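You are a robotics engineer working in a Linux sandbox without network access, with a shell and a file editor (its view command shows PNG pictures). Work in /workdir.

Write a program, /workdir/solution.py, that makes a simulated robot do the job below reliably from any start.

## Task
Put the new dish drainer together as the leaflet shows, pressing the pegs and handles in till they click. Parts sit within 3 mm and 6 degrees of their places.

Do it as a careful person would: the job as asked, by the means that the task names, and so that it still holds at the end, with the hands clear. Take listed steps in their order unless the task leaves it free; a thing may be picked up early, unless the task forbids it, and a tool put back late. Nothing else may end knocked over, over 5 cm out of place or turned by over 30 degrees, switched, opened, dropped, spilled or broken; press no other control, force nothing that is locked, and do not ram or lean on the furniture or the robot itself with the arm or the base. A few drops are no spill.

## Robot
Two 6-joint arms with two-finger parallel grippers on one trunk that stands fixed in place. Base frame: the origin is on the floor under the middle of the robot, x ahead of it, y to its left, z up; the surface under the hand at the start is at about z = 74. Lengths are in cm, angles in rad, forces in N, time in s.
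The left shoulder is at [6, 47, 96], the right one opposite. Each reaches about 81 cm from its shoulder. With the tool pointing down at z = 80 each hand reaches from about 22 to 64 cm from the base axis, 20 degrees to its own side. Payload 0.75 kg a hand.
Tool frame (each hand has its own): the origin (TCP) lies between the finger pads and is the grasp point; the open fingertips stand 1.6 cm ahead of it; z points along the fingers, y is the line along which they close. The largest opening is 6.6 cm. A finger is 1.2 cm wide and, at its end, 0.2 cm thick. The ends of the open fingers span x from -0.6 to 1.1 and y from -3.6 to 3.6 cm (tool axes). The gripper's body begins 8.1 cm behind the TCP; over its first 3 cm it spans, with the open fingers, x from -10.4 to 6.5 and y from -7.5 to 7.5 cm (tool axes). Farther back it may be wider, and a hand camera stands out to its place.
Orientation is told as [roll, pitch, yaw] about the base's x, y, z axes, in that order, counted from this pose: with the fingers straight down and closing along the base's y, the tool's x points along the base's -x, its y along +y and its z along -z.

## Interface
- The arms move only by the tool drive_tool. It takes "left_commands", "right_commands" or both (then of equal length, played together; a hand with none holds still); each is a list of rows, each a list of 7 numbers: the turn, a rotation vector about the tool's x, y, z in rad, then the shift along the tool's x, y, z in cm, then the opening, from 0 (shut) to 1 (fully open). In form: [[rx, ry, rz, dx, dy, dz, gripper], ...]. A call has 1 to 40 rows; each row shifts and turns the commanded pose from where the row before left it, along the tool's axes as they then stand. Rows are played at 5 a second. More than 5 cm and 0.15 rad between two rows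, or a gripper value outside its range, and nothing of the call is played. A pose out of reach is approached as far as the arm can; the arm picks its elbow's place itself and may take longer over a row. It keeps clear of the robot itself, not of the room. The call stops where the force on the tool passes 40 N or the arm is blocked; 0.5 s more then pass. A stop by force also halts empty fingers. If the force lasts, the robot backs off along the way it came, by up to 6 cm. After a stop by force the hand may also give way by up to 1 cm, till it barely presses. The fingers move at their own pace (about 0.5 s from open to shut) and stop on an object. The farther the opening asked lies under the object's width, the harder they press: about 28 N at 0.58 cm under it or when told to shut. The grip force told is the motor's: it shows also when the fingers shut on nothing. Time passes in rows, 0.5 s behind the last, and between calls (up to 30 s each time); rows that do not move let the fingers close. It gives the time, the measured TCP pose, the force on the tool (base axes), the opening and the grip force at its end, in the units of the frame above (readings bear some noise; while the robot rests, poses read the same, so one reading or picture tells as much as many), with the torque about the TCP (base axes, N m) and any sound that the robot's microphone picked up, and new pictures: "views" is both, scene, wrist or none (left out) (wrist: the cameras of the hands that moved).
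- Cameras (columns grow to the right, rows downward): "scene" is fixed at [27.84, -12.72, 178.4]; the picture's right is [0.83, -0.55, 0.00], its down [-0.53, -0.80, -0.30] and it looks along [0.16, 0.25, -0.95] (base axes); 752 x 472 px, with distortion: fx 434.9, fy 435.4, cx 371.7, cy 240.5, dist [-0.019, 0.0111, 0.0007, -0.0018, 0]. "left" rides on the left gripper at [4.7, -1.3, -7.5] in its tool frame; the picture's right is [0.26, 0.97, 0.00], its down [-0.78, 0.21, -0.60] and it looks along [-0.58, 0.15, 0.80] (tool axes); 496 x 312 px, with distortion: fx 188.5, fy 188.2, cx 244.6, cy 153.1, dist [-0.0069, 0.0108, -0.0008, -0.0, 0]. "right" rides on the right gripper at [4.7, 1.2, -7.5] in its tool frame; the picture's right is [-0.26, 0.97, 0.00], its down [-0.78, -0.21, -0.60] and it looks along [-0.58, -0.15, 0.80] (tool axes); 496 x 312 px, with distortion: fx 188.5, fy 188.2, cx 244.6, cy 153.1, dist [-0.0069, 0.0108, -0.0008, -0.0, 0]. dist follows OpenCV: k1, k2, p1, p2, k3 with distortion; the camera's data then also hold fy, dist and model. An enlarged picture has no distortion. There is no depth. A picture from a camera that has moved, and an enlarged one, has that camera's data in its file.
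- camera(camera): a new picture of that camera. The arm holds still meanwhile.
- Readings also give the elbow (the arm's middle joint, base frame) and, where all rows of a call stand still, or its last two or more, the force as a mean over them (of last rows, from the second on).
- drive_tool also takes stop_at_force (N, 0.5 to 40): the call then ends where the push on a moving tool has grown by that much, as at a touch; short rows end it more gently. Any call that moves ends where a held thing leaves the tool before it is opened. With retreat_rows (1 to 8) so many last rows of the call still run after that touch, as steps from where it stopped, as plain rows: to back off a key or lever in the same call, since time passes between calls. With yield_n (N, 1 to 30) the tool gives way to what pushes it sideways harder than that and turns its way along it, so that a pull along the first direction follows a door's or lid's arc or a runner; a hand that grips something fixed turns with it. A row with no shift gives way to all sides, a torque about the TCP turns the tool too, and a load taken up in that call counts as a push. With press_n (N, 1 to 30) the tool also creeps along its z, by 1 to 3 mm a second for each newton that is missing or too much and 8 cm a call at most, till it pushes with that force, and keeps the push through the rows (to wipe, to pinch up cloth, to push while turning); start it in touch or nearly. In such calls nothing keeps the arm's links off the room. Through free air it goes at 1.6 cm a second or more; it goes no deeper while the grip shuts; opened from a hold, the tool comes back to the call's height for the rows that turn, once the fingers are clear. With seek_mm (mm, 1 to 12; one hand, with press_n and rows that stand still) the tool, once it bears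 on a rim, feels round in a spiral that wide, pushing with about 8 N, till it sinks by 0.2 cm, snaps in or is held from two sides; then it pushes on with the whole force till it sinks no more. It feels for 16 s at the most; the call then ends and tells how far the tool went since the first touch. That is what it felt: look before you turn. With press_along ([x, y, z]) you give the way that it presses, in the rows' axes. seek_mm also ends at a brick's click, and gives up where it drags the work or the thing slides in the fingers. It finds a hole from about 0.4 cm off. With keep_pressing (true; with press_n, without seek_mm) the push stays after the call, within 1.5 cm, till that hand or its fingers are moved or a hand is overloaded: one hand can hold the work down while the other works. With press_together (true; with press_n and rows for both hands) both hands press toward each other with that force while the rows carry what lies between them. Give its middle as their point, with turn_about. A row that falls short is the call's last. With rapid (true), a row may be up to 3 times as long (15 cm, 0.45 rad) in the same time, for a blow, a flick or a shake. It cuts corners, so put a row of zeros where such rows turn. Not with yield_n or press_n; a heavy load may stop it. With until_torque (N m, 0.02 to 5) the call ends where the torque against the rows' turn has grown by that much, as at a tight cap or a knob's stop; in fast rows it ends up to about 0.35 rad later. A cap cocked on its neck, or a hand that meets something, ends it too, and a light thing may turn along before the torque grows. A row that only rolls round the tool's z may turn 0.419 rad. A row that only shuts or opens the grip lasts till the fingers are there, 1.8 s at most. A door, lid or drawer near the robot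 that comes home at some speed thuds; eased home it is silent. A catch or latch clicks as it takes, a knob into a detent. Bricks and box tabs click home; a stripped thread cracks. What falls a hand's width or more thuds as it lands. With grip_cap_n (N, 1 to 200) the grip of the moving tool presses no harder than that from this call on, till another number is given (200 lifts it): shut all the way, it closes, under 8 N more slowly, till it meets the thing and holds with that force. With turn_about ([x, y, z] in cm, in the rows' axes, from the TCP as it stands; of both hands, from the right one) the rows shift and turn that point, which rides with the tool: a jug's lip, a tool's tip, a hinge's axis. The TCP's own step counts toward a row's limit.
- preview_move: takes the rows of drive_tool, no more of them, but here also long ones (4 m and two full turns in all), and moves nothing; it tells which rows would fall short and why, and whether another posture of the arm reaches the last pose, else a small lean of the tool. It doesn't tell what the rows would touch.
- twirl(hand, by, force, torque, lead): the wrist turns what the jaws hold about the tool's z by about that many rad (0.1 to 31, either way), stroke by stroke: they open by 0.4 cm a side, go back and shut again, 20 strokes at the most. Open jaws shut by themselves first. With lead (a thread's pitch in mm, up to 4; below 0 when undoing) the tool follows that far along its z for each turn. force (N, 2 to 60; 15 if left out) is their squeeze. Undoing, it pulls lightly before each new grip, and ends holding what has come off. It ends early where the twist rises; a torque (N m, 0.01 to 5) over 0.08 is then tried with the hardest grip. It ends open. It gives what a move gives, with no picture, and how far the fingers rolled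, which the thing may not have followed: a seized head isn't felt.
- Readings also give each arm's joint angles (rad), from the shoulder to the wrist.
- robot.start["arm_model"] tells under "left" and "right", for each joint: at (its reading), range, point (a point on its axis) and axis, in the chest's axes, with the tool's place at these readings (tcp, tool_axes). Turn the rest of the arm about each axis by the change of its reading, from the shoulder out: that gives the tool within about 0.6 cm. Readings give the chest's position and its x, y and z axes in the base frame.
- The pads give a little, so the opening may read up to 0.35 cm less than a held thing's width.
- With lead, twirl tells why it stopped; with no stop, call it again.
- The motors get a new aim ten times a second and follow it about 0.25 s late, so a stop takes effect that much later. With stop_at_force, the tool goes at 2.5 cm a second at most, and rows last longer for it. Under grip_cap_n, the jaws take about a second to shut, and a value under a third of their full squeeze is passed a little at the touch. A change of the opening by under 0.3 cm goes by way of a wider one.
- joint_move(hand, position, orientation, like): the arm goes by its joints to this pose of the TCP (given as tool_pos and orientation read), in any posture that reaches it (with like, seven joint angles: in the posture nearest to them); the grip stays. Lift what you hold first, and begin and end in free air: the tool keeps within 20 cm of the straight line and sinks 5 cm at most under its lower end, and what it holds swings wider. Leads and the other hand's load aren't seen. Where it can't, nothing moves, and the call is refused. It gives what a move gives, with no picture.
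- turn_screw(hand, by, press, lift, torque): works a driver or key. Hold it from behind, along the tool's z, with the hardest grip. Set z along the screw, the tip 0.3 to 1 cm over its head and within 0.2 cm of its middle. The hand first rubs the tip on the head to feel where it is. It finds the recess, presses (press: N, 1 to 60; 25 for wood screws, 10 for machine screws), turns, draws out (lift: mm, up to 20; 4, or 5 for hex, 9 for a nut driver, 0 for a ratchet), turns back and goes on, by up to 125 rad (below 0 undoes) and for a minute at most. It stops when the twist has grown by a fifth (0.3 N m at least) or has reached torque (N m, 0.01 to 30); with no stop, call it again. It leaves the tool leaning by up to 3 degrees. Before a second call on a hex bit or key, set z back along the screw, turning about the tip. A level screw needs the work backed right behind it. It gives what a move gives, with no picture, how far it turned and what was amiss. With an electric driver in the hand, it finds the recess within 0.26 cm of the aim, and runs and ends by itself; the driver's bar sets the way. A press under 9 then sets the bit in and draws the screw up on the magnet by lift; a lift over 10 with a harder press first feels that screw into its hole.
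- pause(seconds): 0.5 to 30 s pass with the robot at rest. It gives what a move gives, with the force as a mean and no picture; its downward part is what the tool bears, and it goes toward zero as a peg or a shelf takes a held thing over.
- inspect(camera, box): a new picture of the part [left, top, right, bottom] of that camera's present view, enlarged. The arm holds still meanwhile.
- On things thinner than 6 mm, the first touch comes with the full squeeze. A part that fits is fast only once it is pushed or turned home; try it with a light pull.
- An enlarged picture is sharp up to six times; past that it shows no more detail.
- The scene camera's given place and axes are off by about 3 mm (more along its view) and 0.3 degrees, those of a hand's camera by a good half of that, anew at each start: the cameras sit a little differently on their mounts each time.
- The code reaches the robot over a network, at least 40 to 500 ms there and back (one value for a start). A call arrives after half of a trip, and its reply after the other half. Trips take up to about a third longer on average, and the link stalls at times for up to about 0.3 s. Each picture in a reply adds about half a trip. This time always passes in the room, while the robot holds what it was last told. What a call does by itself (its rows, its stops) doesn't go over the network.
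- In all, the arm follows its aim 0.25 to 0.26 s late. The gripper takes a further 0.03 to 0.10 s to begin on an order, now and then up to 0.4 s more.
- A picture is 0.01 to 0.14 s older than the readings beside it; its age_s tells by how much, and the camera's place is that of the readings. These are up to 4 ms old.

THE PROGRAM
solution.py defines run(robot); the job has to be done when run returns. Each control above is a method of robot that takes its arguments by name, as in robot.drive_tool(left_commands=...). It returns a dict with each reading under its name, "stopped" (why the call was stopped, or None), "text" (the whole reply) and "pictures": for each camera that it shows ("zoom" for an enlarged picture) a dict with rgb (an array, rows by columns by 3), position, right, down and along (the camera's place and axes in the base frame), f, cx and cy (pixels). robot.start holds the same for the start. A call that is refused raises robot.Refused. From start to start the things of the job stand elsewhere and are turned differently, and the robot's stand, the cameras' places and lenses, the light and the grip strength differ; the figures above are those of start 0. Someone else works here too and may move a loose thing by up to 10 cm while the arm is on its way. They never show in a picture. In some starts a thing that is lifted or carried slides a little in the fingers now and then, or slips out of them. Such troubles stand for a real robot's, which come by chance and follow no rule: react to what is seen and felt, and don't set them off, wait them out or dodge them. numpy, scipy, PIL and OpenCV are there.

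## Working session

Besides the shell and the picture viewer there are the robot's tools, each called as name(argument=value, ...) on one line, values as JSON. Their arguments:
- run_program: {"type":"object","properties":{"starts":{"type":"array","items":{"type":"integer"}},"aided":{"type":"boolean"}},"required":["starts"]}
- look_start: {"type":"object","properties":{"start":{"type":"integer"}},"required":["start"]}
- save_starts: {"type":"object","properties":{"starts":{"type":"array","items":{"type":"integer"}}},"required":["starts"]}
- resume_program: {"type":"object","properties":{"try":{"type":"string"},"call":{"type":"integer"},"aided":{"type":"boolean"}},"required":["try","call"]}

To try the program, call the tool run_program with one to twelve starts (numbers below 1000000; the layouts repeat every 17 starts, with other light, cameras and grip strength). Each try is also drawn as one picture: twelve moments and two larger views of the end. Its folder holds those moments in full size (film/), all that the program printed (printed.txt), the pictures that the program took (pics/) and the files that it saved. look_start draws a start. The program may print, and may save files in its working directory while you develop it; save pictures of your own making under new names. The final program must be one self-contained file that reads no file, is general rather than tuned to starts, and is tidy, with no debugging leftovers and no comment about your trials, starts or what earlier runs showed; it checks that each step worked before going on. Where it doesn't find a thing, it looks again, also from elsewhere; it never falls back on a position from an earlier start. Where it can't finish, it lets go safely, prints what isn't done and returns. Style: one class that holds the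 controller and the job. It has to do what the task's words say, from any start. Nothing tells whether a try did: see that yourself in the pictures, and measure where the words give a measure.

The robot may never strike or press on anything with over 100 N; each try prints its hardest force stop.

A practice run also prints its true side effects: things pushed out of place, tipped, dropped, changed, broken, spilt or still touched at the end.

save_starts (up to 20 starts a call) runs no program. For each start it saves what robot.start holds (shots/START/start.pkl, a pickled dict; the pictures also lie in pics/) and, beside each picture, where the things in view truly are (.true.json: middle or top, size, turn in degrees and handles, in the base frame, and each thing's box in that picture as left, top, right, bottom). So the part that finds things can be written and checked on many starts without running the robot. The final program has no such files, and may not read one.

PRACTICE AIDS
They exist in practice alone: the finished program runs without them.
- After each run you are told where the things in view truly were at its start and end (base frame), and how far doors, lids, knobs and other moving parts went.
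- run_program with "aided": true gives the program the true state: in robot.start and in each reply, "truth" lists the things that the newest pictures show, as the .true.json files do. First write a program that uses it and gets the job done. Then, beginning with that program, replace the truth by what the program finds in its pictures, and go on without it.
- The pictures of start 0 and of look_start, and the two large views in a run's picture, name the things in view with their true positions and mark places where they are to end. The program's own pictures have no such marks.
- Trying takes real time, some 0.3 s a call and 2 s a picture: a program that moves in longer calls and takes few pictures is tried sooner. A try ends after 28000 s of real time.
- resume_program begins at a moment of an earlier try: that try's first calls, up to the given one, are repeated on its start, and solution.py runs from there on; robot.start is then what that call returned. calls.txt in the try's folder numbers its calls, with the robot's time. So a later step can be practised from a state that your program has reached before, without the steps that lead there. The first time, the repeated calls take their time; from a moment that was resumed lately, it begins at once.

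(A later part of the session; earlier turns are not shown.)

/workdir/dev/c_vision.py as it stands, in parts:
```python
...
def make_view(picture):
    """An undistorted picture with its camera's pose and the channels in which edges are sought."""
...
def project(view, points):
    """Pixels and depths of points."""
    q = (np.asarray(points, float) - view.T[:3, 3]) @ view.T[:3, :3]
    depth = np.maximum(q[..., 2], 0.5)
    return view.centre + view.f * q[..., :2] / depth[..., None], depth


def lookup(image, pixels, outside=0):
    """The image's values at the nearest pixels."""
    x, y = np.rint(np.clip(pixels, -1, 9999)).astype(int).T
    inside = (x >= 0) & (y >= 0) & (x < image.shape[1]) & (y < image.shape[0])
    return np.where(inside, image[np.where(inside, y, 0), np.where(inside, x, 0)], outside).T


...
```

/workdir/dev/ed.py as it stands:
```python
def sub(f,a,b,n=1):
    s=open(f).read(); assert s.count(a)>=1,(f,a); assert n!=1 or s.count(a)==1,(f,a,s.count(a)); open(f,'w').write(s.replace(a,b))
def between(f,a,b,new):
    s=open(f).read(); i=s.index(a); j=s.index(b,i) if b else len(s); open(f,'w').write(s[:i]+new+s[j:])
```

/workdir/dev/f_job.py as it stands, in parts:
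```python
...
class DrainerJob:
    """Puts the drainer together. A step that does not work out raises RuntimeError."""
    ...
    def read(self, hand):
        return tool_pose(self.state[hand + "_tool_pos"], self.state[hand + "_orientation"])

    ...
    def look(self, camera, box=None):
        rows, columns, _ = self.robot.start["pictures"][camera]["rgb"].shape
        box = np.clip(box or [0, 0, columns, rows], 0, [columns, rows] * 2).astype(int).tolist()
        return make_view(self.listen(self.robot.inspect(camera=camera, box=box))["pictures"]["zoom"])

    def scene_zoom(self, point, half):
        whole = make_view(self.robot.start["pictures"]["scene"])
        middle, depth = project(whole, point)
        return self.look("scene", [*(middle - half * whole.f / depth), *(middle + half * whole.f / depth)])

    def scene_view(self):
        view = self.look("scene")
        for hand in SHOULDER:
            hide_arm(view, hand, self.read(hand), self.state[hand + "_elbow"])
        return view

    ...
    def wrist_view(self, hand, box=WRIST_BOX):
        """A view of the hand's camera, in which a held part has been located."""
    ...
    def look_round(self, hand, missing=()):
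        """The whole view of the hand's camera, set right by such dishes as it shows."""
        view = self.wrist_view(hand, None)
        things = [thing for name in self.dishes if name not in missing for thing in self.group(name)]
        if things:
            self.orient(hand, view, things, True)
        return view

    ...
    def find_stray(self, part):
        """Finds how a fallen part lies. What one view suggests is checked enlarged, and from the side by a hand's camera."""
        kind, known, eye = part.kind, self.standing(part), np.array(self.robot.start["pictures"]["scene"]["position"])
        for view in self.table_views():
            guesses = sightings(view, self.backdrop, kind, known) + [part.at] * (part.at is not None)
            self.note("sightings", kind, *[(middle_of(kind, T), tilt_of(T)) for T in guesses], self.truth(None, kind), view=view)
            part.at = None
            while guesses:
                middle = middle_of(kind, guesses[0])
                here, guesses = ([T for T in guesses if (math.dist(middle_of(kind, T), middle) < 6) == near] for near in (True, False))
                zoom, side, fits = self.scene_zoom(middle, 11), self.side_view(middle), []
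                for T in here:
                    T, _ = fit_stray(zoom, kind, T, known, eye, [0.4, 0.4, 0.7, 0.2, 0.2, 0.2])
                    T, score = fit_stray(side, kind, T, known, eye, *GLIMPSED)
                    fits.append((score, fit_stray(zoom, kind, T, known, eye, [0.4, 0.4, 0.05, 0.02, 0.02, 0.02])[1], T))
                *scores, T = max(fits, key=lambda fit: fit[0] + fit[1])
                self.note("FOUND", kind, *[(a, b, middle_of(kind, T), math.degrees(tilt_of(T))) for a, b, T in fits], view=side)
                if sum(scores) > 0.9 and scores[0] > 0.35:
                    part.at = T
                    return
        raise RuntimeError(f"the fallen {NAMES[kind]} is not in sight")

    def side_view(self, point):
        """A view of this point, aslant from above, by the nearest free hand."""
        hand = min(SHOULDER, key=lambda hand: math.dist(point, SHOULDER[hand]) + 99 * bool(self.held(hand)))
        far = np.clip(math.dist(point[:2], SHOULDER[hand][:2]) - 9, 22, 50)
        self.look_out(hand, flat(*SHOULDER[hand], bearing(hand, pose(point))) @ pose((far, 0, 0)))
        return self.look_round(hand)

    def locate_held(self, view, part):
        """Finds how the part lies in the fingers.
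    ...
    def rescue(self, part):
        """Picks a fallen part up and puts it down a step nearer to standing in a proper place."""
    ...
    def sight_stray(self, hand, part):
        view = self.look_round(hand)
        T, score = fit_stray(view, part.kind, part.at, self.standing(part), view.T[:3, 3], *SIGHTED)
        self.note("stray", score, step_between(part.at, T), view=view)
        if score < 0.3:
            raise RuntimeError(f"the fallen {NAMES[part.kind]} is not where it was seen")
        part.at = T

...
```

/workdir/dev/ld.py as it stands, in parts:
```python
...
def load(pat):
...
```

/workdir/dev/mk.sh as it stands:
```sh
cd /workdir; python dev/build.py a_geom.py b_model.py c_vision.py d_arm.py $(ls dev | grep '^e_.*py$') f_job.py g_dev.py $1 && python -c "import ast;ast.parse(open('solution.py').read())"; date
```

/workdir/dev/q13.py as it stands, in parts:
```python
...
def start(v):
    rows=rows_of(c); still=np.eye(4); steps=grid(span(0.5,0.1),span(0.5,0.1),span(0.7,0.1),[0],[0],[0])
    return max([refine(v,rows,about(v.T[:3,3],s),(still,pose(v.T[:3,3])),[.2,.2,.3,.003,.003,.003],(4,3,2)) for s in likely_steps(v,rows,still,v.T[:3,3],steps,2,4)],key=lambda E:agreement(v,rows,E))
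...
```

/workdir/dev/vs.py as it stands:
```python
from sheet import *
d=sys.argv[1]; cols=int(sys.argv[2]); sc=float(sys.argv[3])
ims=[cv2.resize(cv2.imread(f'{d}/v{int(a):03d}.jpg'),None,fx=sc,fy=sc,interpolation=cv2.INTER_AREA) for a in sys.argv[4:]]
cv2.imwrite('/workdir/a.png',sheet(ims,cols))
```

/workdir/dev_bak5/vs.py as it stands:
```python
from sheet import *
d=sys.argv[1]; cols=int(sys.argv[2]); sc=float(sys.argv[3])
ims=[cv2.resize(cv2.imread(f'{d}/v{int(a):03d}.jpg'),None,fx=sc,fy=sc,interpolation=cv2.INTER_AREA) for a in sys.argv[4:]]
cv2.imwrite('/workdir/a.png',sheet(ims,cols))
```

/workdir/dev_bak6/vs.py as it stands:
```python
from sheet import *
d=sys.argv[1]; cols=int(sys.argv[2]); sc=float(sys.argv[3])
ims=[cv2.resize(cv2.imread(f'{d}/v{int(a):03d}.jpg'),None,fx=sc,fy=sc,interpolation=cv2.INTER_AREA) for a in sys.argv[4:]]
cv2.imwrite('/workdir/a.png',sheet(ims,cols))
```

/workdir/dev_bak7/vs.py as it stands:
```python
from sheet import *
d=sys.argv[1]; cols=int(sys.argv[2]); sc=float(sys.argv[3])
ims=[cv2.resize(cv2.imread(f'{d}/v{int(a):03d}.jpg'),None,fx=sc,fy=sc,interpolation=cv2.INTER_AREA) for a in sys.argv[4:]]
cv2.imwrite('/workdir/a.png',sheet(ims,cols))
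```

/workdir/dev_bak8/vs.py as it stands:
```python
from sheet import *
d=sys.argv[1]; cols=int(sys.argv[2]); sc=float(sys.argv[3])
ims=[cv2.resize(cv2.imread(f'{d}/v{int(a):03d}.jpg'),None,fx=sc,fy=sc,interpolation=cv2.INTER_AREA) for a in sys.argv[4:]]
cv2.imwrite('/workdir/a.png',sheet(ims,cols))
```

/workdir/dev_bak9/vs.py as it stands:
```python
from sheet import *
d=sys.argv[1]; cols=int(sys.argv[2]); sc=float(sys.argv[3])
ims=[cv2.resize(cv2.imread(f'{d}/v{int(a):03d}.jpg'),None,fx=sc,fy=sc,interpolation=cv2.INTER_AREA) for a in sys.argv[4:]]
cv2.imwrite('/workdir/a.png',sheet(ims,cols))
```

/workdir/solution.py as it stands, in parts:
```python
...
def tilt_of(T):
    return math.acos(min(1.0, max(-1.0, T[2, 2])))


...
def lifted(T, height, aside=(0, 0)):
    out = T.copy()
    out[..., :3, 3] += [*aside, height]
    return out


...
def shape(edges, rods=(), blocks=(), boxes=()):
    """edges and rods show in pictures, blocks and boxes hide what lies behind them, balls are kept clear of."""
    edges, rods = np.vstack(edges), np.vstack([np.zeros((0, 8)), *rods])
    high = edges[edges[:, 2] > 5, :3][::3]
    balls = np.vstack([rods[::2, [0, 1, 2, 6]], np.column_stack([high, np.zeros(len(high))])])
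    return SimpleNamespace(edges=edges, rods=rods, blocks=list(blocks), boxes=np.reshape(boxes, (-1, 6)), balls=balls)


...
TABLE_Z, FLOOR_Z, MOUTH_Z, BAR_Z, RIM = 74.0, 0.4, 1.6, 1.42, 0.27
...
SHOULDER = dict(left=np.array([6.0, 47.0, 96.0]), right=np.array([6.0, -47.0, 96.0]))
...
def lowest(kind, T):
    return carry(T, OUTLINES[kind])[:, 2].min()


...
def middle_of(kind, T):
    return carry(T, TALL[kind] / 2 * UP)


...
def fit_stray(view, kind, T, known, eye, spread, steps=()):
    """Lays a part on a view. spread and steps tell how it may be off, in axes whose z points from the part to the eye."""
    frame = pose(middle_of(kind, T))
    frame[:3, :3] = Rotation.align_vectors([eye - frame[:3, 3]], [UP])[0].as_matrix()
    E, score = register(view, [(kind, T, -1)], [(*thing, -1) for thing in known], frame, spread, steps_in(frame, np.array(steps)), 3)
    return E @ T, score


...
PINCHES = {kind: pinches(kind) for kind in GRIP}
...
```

```bash
cd /workdir; python dev/vs.py runs/037_start93 3 0.4 13 14 15 86 122 123 131 84 85 2>&1 | tail -1
```

```text
(no output)
```

View /workdir/a.png

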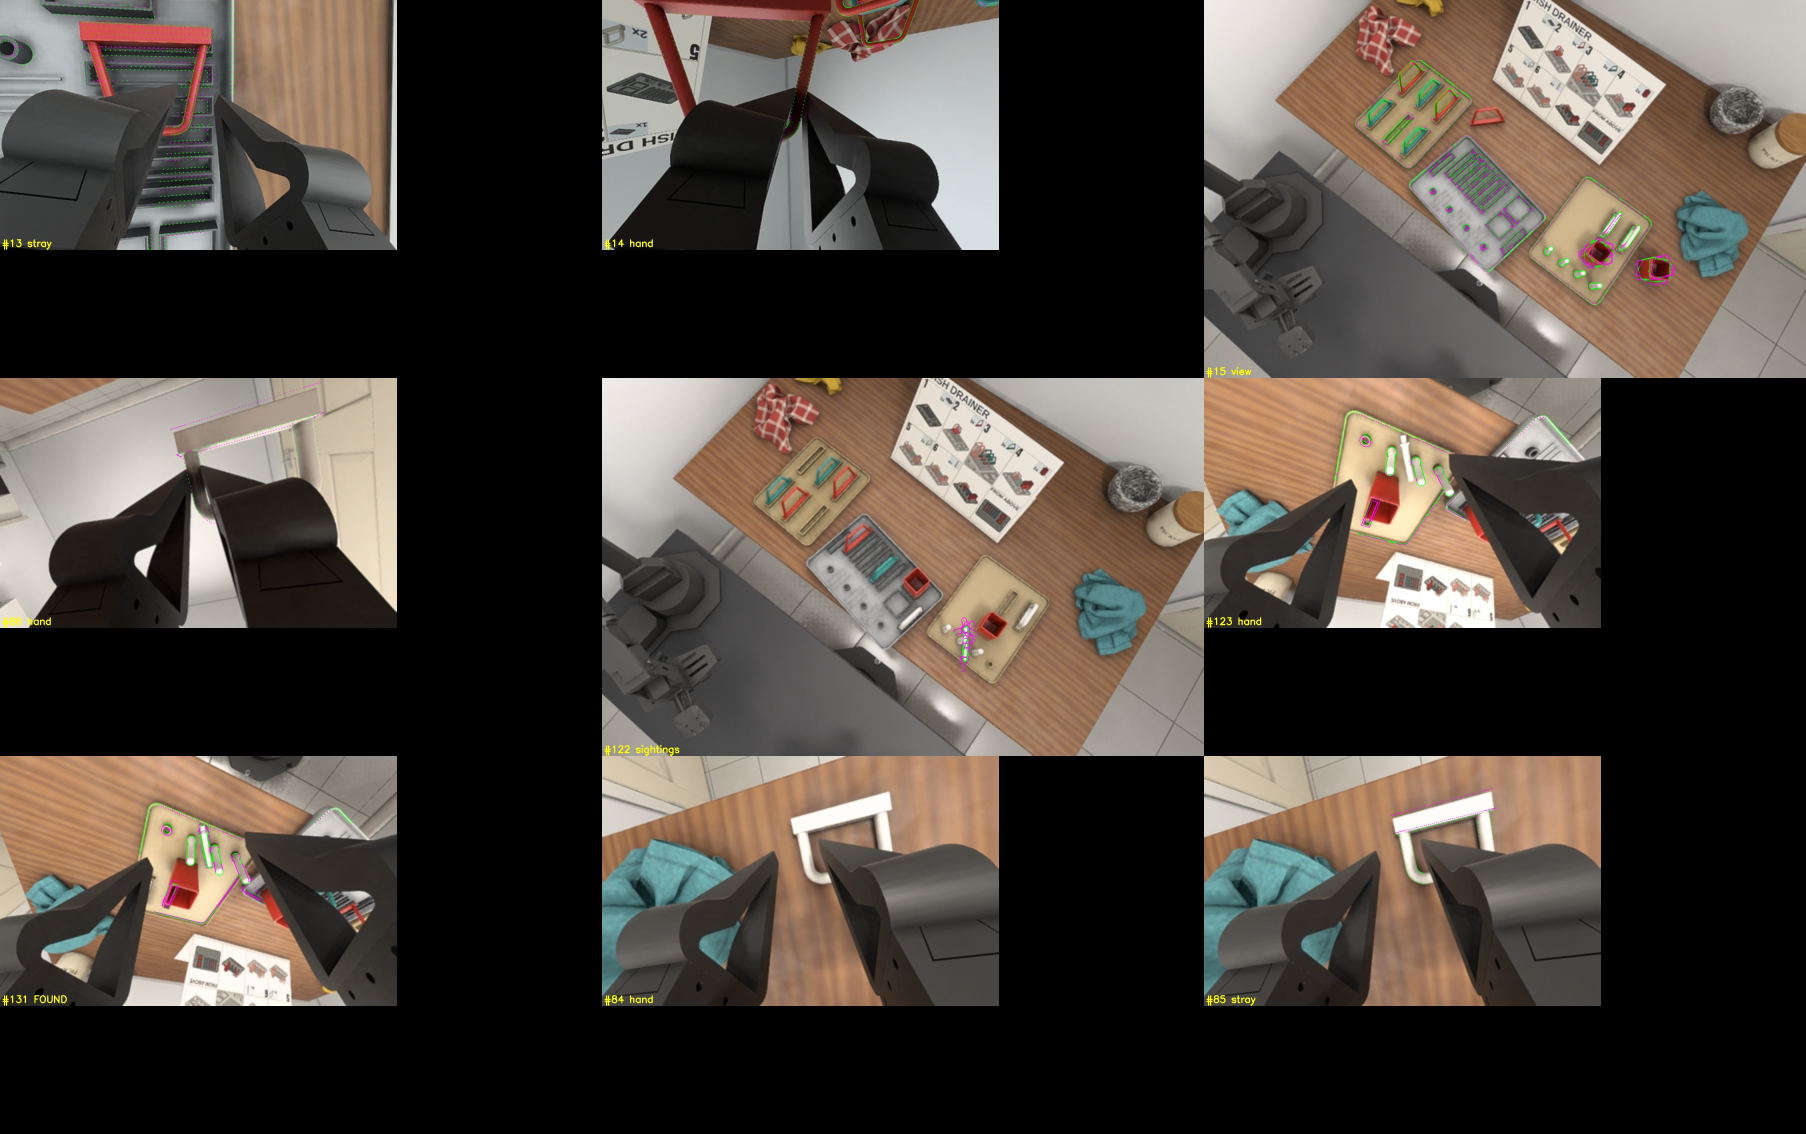

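```bash
cd /workdir/dev; python - <<'E'
from ed import *
f='f_job.py'
between(f,'''    def scene_zoom(self''','''    def scene_view(self''','''    def scene_zoom(self, point, half):
        return self.look("scene", box_round(make_view(self.robot.start["pictures"]["scene"]), point, half))

''')
sub('c_vision.py','''def lookup(''','''def box_round(view, point, half):
    """The part of the view that reaches so far round the point."""
    middle, depth = project(view, point)
    middle = np.clip(middle, 0, view.hidden.shape[::-1])
    return [*(middle - half * view.f / depth), *(middle + half * view.f / depth)]


def lookup(''')
sub(f,'''        return self.look_round(hand)

    def locate_held''','''        return self.wrist_view(hand, box_round(self.look_round(hand), point, 9))

    def locate_held''')
sub(f,'''        view = self.look_round(hand)
        T, score = fit_stray(''','''        view = self.wrist_view(hand, box_round(self.look_round(hand), middle_of(part.kind, part.at), 8))
        T, score = fit_stray(''')
sub(f,'''                    part.at = T
                    return''','''                    sunk = (eye - T[:3, 3]) / (eye[2] - T[2, 3]) * max(0, TABLE_Z - lowest(kind, T))
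                    part.at = lifted(T, sunk[2], sunk[:2])
                    return''')
E
cat > w2.py <<'E'
import sys,os,pickle,time,glob
os.chdir('/tmp'); exec(open('/workdir/solution.py').read())
def shots(d):
    f=open(d+'/shots.pkl','rb'); S=[]
    try:
        while 1: S.append(pickle.load(f))
    except Exception: return S
class Stop(Exception): pass
def mock(s):
    j=DrainerJob.__new__(DrainerJob); j.dishes=s['dishes']; j.edge=s['edge']; j.open_ground=s['open_ground'].astype(float); j.bare_table=s['bare_table'].astype(float)
    j.arms={h:SimpleNamespace(skew=s['skews'][h]) for h in SHOULDER}; j.parts=[SimpleNamespace(**p) for p in s['parts']]
    for p in j.parts: p.tried={h:np.zeros(len(PINCHES[p.kind][1])) for h in SHOULDER}; p.rescues=0
    j.out=None
    def note(*a,**k):
        if a[0]=='RESCUE': j.out=a[1:]; raise Stop
    j.note=note
    return j,j.parts[s['k']]
def plan(j,p):
    try: DrainerJob.rescue(j,p)
    except Stop: return j.out
DrainerJob.ways_back=_wb
def V(s):
    T=s['T']; v=make_view(dict(rgb=cv2.imdecode(s['png'],1),right=T[:3,0],down=T[:3,1],along=T[:3,2],position=T[:3,3],f=s['f'],cx=s['centre'][0],cy=s['centre'][1]))
    v.hidden=np.unpackbits(s['hidden'])[:v.hidden.size].reshape(v.hidden.shape); return v
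if __name__=='__main__':
  for d in sorted(glob.glob('/workdir/runs/'+sys.argv[1])):
    for s in shots(d):
        if s['tag']=='ways' and s['parts'][s['k']]['host'] is None:
            j,p=mock(s); p.at=lifted(p.at,max(0,TABLE_Z-lowest(p.kind,p.at))); t0=time.time()
            print(d[-3:],p.kind,middle_of(p.kind,p.at),round(math.degrees(tilt_of(p.at))),plan(j,p),'%.1fs'%(time.time()-t0),flush=True)
E
cd /workdir; sh dev/mk.sh x12.py; python dev/w2.py '037*'
```

```text
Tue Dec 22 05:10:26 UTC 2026
t92 cup [36.42  2.31 78.68] 1 ('cup', 'left', np.float64(1.034070392677084), 0, 0.6236953186069217) 6.9s
t92 low [43.65 10.77 76.34] 101 ('low', 'left', np.float64(9.52845187604076), 47, 11.517826026496492) 4.6s
t92 low [59.81 21.47 74.55] 97 ('low', 'left', np.float64(7.70485598526141), 27, 34.2582620441347) 4.9s
t92 low [59.81 21.48 74.53] 97 ('low', 'left', np.float64(7.752762717700236), 27, 34.67794280444749) 4.1s
t92 low [59.81 21.47 74.56] 97 ('low', 'left', np.float64(7.6672125434457215), 27, 34.24103937132151) 4.9s
t92 low [59.82 21.47 74.56] 97 ('low', 'left', np.float64(7.639846959465389), 27, 34.421554164450626) 5.7s
t92 low [59.82 21.48 74.55] 97 ('low', 'left', np.float64(7.687149061776058), 27, 34.31485964661201) 4.7s
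t92 low [59.81 21.47 74.54] 97 ('low', 'left', np.float64(7.712010669308344), 27, 34.60167304913237) 4.6s
t93 tall [45.63 17.33 76.11] 92 ('tall', 'left', np.float64(5.778432179316386), 52, 29.041543678004757) 12.4s
t93 tall [61.72 22.75 78.5 ] 0 ('tall', 'left', np.float64(2.104858926145795), 5, 13.74771295012878) 9.6s
t93 handle [38.32 -1.02 75.5 ] 89 ('handle', 'right', np.float64(17.425987002978243), 52, 3.513369622411568) 7.1s
t93 handle [ 51.16 -51.86  74.75] 94 ('handle', 'right', np.float64(3.456538541702435), 17, 32.16076135258218) 5.7s
t93 handle [ 50.9  -53.02  74.84] 93 ('handle', 'right', np.float64(3.454738652914964), 17, 30.344500086121798) 5.9s
t93 handle [ 54.03 -46.93  77.35] 3 ('handle', 'right', np.float64(1.1562527260771225), 0, 10.712481613510876) 5.9s
t93 peg [ 41.16 -20.75  75.27] 83 ('peg', 'right', np.float64(10003.227190411513), 11, 40.472014935985754) 17.8s
t93 peg [ 41.43 -20.61  75.02] 95 ('peg', 'right', np.float64(10003.78172266713), 11, 148.8195769017298) 18.1s
t93 peg [ 41.34 -20.61  75.38] 97 ('peg', 'right', np.float64(10003.77204316641), 13, 141.53392890476056) 16.3s
t93 peg [ 41.33 -20.63  75.42] 98 ('peg', 'right', np.float64(10003.777742547412), 13, 141.9390915516482) 17.9s
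t93 peg [ 41.35 -20.63  75.33] 97 ('peg', 'right', np.float64(10003.802795833659), 13, 140.99224183580608) 17.2s
```

```bash
cd /workdir; wc -l dev/*.py | tail -40; cat dev/mk.sh; cat dev/x12.py
```

```text
    41 dev/q8.py
    37 dev/q9.py
    78 dev/r1.py
    19 dev/rect.py
    11 dev/s1.py
    18 dev/s2.py
    16 dev/s3.py
     9 dev/seg.py
    13 dev/seg2.py
    13 dev/sheet.py
    17 dev/st.py
    25 dev/st2.py
    22 dev/st3.py
    16 dev/t1.py
    18 dev/t2.py
    18 dev/t3.py
    16 dev/t4.py
    20 dev/top.py
    22 dev/util.py
    27 dev/v1.py
    32 dev/v2.py
     9 dev/v3.py
    21 dev/v4.py
     6 dev/vc.py
     4 dev/vs.py
    26 dev/w1.py
    30 dev/w2.py
    16 dev/x1.py
    31 dev/x10.py
    30 dev/x11.py
    45 dev/x12.py
     9 dev/x2.py
    28 dev/x3.py
    14 dev/x4.py
    31 dev/x5.py
    17 dev/x6.py
    65 dev/x7.py
     1 dev/x8.py
     8 dev/x9.py
  4813 total
cd /workdir; python dev/build.py a_geom.py b_model.py c_vision.py d_arm.py $(ls dev | grep '^e_.*py$') f_job.py g_dev.py $1 && python -c "import ast;ast.parse(open('solution.py').read())"; date
RNG = [None]; ARM = {}; DROPPED = set(); CHANCE = [0.75]; ONCE = [True]
_shut = DrainerJob.shut_on
def shut_on(self, hand, part, P, G):
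    from_base = part.host == 'base'
    _shut(self, hand, part, P, G); ARM.pop(hand, None)
    if not part.astray and not from_base and (part.kind if ONCE[0] else id(part)) not in DROPPED and RNG[0].random() < CHANCE[0]:
        ARM[hand] = int(RNG[0].integers(6, 50))
DrainerJob.shut_on = shut_on
_drive = DrainerJob.drive
def drive(self, hand, aims):
    part = self.held(hand)
    if hand in ARM and part and not part.touched:
        if len(aims) > ARM[hand] or (ARM[hand] < 40 and aims[-1][2, 3] - self.read(hand)[2, 3] < -4):
            n = ARM.pop(hand); n = max(1, n % len(aims)); DROPPED.add(part.kind if ONCE[0] else id(part))
            _drive(self, hand, aims[:n]); self.note('DROP', part.kind, self.place_of(part)[:3, 3])
            self.set_opening(hand, GRIP[part.kind][1] + 0.25); self.set_opening(hand, 0)
            aims = aims[n:]
        else: ARM[hand] -= len(aims)
    return _drive(self, hand, aims)
DrainerJob.drive = drive
def pack(v): return dict(png=cv2.imencode('.png', v.rgb.astype(np.uint8))[1], T=v.T.copy(), f=v.f, centre=v.centre, hidden=np.packbits(v.hidden))
def keep(**k): pickle.dump(k, SHOTS); SHOTS.flush()
_n1 = DrainerJob.note
def note(self, *a, view=None, **k):
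    if a[0] in ('sightings', 'FOUND', 'stray'):
        keep(tag=a[0], view=pack(view), zoom=pack(LAST_ZOOM[0]) if a[0] == 'FOUND' else None, truth=TRUTH[0], dishes=dict(self.dishes), edge=self.edge, parts=[(p.kind, p.host, p.at, p.astray) for p in self.parts], args=a[1:],
             back=self.backdrop and a[0] == 'sightings' and (self.backdrop.channels[:3].astype(np.float16), self.backdrop.table, self.backdrop.warp))
    _n1(self, *a, view=view, **k)
DrainerJob.note = note
LAST_ZOOM = [None]
_sz = DrainerJob.scene_zoom
def scene_zoom(self, *a):
    LAST_ZOOM[0] = _sz(self, *a); return LAST_ZOOM[0]
DrainerJob.scene_zoom = scene_zoom
_wb = DrainerJob.ways_back
def ways_back(self, part):
    keep(tag='ways', dishes=dict(self.dishes), edge=self.edge, parts=[{k: v for k, v in vars(p).items()} for p in self.parts], k=[p is part for p in self.parts].index(True), open_ground=self.open_ground.astype(np.float16), bare_table=self.bare_table.astype(np.float16), skews={h: a.skew for h, a in self.arms.items()})
    return _wb(self, part)
DrainerJob.ways_back = ways_back
def run(robot):
    global SHOTS
    SHOTS = open('shots.pkl', 'wb')
    RNG[0] = rng = np.random.default_rng(int(abs(robot.start['right_tool_pos'][0]) * 1000))
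    if ONCE[0]: SEATS[:] = [SEATS[k] for k in (rng.integers(0, 3), rng.integers(3, 6), rng.integers(6, 8), rng.integers(8, 10), rng.integers(10, 14))]
    DrainerJob(robot).run()
```

```bash
cd /workdir; cat dev/e_zz_stray.py; cat dev/final.py
```

```text
# ---------------------------------------------------------------- parts that have fallen

# The channel in which each kind stands out from what it may lie on, and by how much at least.
STANDS_OUT = dict(tall=(RED, 0.2), cup=(RED, 0.2), low=(TEAL, 0.12), handle=(LIGHT, 0.12), peg=(LIGHT, 0.12))
# The corners of the fingers' roots, of the camera and of the gripper's body, in the tool's axes.
CORNERS = np.vstack([grid([-2.5, 3], [-6, 6], [-4.1]), grid([6.7], [-3.4, 3.4], [-6.4]), grid([-10.4, 6.5], span(7.5, 3.75), [-8.1, -12])])


def resting(kind, tilt):
    """The pose in which a part, tipped by so much, rests on a level frame with its middle over the origin."""
    T = pose(turn=(tilt, 0, 0))
    return lifted(T, -lowest(kind, T), -T[:2, 2] * TALL[kind] / 2)


def middle_of(kind, T):
    return carry(T, TALL[kind] / 2 * UP)


def table_to_pixels(view):
    """The homography from x and y on the table to the view."""
    return np.array([[view.f, 0, view.centre[0]], [0, view.f, view.centre[1]], [0, 0, 1]]) @ (inverse(view.T) @ pose(TABLE_Z * UP))[:3, [0, 1, 3]]


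def under(view, pixel, z):
    """The point at this height that the view shows at this pixel."""
    ray = view.T[:3, :3] @ np.r_[(pixel - view.centre) / view.f, 1]
    return view.T[:3, 3] + ray * (z - view.T[2, 3]) / ray[2]


def covered(view, things, margin):
    return np.any([np.zeros_like(view.hidden)] + [grown(silhouette(view, kind, T), margin) for kind, T in things], axis=0)


def backdrop(view, parts, base, earlier, edge):
    """The scene without these parts (kind, pose): the base as this view shows it, all else as the earlier backdrop has it."""
    channels, table, fresh = np.array(view.channels), np.zeros_like(view.hidden), np.zeros_like(view.hidden)
    channels[:, covered(view, parts, 2)] = np.median(channels, axis=(1, 2))[:, None]
    paint_hull(table, project(view, grid([edge - 5, edge + 50], [-62, 62], [TABLE_Z]))[0])
    paint_hull(fresh, project(view, carry(base, block(18, 12.5, 1.65, 0, 2.2)))[0])
    return SimpleNamespace(channels=np.where(fresh, channels, earlier.channels) if earlier else channels, table=table, warp=table_to_pixels(view))


def newcomers(view, back, kind, known):
    """The few largest patches that have this kind's colour, unlike the backdrop, and belong to none of the known things (kind, pose)."""
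    (channel, least), masks = STANDS_OUT[kind], colours(view)
    earlier, table = (cv2.warpPerspective(image, table_to_pixels(view) @ np.linalg.inv(back.warp), view.hidden.shape[::-1])
                      for image in (back.channels[channel], back.table))
    rise = cv2.GaussianBlur(view.channels[channel] - earlier, (0, 0), 0.7)
    new = table & (1 - view.hidden) & (rise - np.median(rise[table > 0]) > least) & ~(masks.wood | masks.tray | covered(view, known, 1))
    count, labels = cv2.connectedComponents(grown(new, 2))
    sizes = np.bincount(labels[new > 0], minlength=count)
    return [new & (labels == k) for k in np.argsort(-sizes)[:3] if sizes[k] > 25]


def unlike(kind, poses, count):
    """The first few of a part's poses that do not look nearly the same."""
    kept = []
    for T in poses:
        steps = [step_between(T, other @ turn) for other in kept for turn in SYMMETRIES[kind]]
        if len(kept) < count and all(np.linalg.norm(step * [0.1, 0.1, 0.05, 1, 1, 1]) > 0.33 for step in steps):
            kept.append(T)
    return kept


def stray_guesses(view, patch, kind):
    """Poses in which a part would cover this patch of pixels, the likeliest first."""
    centre, found = np.argwhere(patch).mean(0)[::-1], []
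    scale = view.f / np.linalg.norm(under(view, centre, TABLE_Z) - view.T[:3, 3])
    size, play = round(14 * scale), round(2.5 * scale)
    seen = cv2.getRectSubPix(patch, (size + 2 * play,) * 2, tuple(centre))
    for tilt, yaw in grid(np.arange(0, 1.9, 0.26), np.arange(0, 2 * math.pi, 0.2)):
        T = flat(0, 0, TABLE_Z + FLOOR_Z, yaw) @ resting(kind, tilt)
        z = middle_of(kind, T)[2]
        cover = cv2.getRectSubPix(silhouette(view, kind, lifted(T, 0, under(view, centre, z)[:2])), (size, size), tuple(centre))
        _, common, _, at = cv2.minMaxLoc(cv2.matchTemplate(seen, cover, cv2.TM_CCORR))
        found.append((common / (cover.sum() + patch.sum() - common), lifted(T, 0, under(view, centre + at - play, z)[:2])))
    return unlike(kind, [T for share, T in sorted(found, key=lambda guess: -guess[0]) if share > 0.25], 10)


def fit_stray(view, kind, T, known, eye, spread, steps=()):
    """Lays a part on a view. spread and steps tell how it may be off, in axes whose z points from the part to the eye."""
    frame = pose(middle_of(kind, T))
    frame[:3, :3] = Rotation.align_vectors([eye - frame[:3, 3]], [UP])[0].as_matrix()
    E, score = register(view, [(kind, T, -1)], [(*thing, -1) for thing in known], frame, spread, steps_in(frame, np.array(steps)), 3)
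    return E @ T, score


def sightings(view, back, kind, known):
    """The poses in which the view may show a part of this kind beside the known things, the likeliest first."""
    found = []
    for patch in newcomers(view, back, kind, known):
        for guess in stray_guesses(view, patch, kind):
            T, score = fit_stray(view, kind, guess, known, view.T[:3, 3], [0.4, 0.4, 0.5, 0.15, 0.15, 0.15])
            cover = silhouette(view, kind, T)
            found.append((score * (cover & patch).sum() / (cover | patch).sum(), T))
    return unlike(kind, [T for worth, T in sorted(found, key=lambda fit: -fit[0]) if worth > 0.1], 6)


def pinches(kind):
    """The usual grasps, followed by styles for a part that lies or leans: across a leg, the top or the shaft, from its side."""
    rods, (poses, styles), leans = SHAPES[kind].rods, GRASPS[kind], [0, 0.3, 0.48, 0.64]
    if kind in ARCHES:
        ways = [(rods[np.argmax(rods[:, 2] > TALL[kind] - 2.7)], np.add.outer([0, math.pi], span(0.35, 0.35)).ravel(), leans),
                (rods[len(rods) // 2], [0, 0.4, 0.8, 1.2], [0])]
    else:
        ways = [(np.r_[height * UP, UP], [0], leans + [0.8]) for height in (GRIP[kind][0], 5.5)]
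    for rod_sample, rolls, tilts in ways:
        frame = pose(rod_sample[:3])
        frame[:3, :3] = np.column_stack([rod_sample[3:6], np.cross((0, 1, 0), rod_sample[3:6]), (0, 1, 0)])
        for roll, lean, flip in grid(rolls, tilts, [0, math.pi]):
            G = frame @ pose(turn=(roll, 0, 0)) @ pose(turn=(0, -lean, 0)) @ flat(0, 0, 0, flip) @ pose(-PINCH)
            poses, styles = np.vstack([poses, [SYMMETRIES[kind] @ G]]), np.r_[styles, 0.5 + 0.5 * abs(math.sin(roll))]
    return poses, styles


PINCHES = {kind: pinches(kind) for kind in GRIP}


def grounding(tools, opening, heights):
    """For each of the tool's poses, a cost for the hand's coming near these heights. Its fingertips may feel the table."""
    tips = grid([-0.35, 0.85], [-opening / 2, opening / 2], [1.6])
    corners = np.swapaxes(tools[..., :3, :3] @ CORNERS.T + tools[..., :3, 3:], -1, -2)
    sunk = TABLE_Z - (tools[..., 2, :3] @ tips.T + tools[..., 2, 3:]).min(-1)
    return squeeze((corners[..., 2] - at_cells(heights, corners)).min(-1)) + (sunk.clip(0) / 0.75) ** 4
import re,os
HERE=os.path.dirname(os.path.abspath(__file__))
s=''.join(open(os.path.join(HERE,n)).read() for n in 'a_geom.py b_model.py c_vision.py d_arm.py e_survey.py e_zplan.py e_zz_stray.py f_job.py'.split())
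s=''.join(l for l in s.splitlines(True) if not l.strip().startswith(('self.note(','view.fits.append')))
s=s.replace('fits=[], ','')
assert 'self.note' not in s and 'truth' not in s and 'verdict' not in s
open('/workdir/solution.py','w').write(s); compile(s,'s','exec'); print(len(s.splitlines()),'lines')
```

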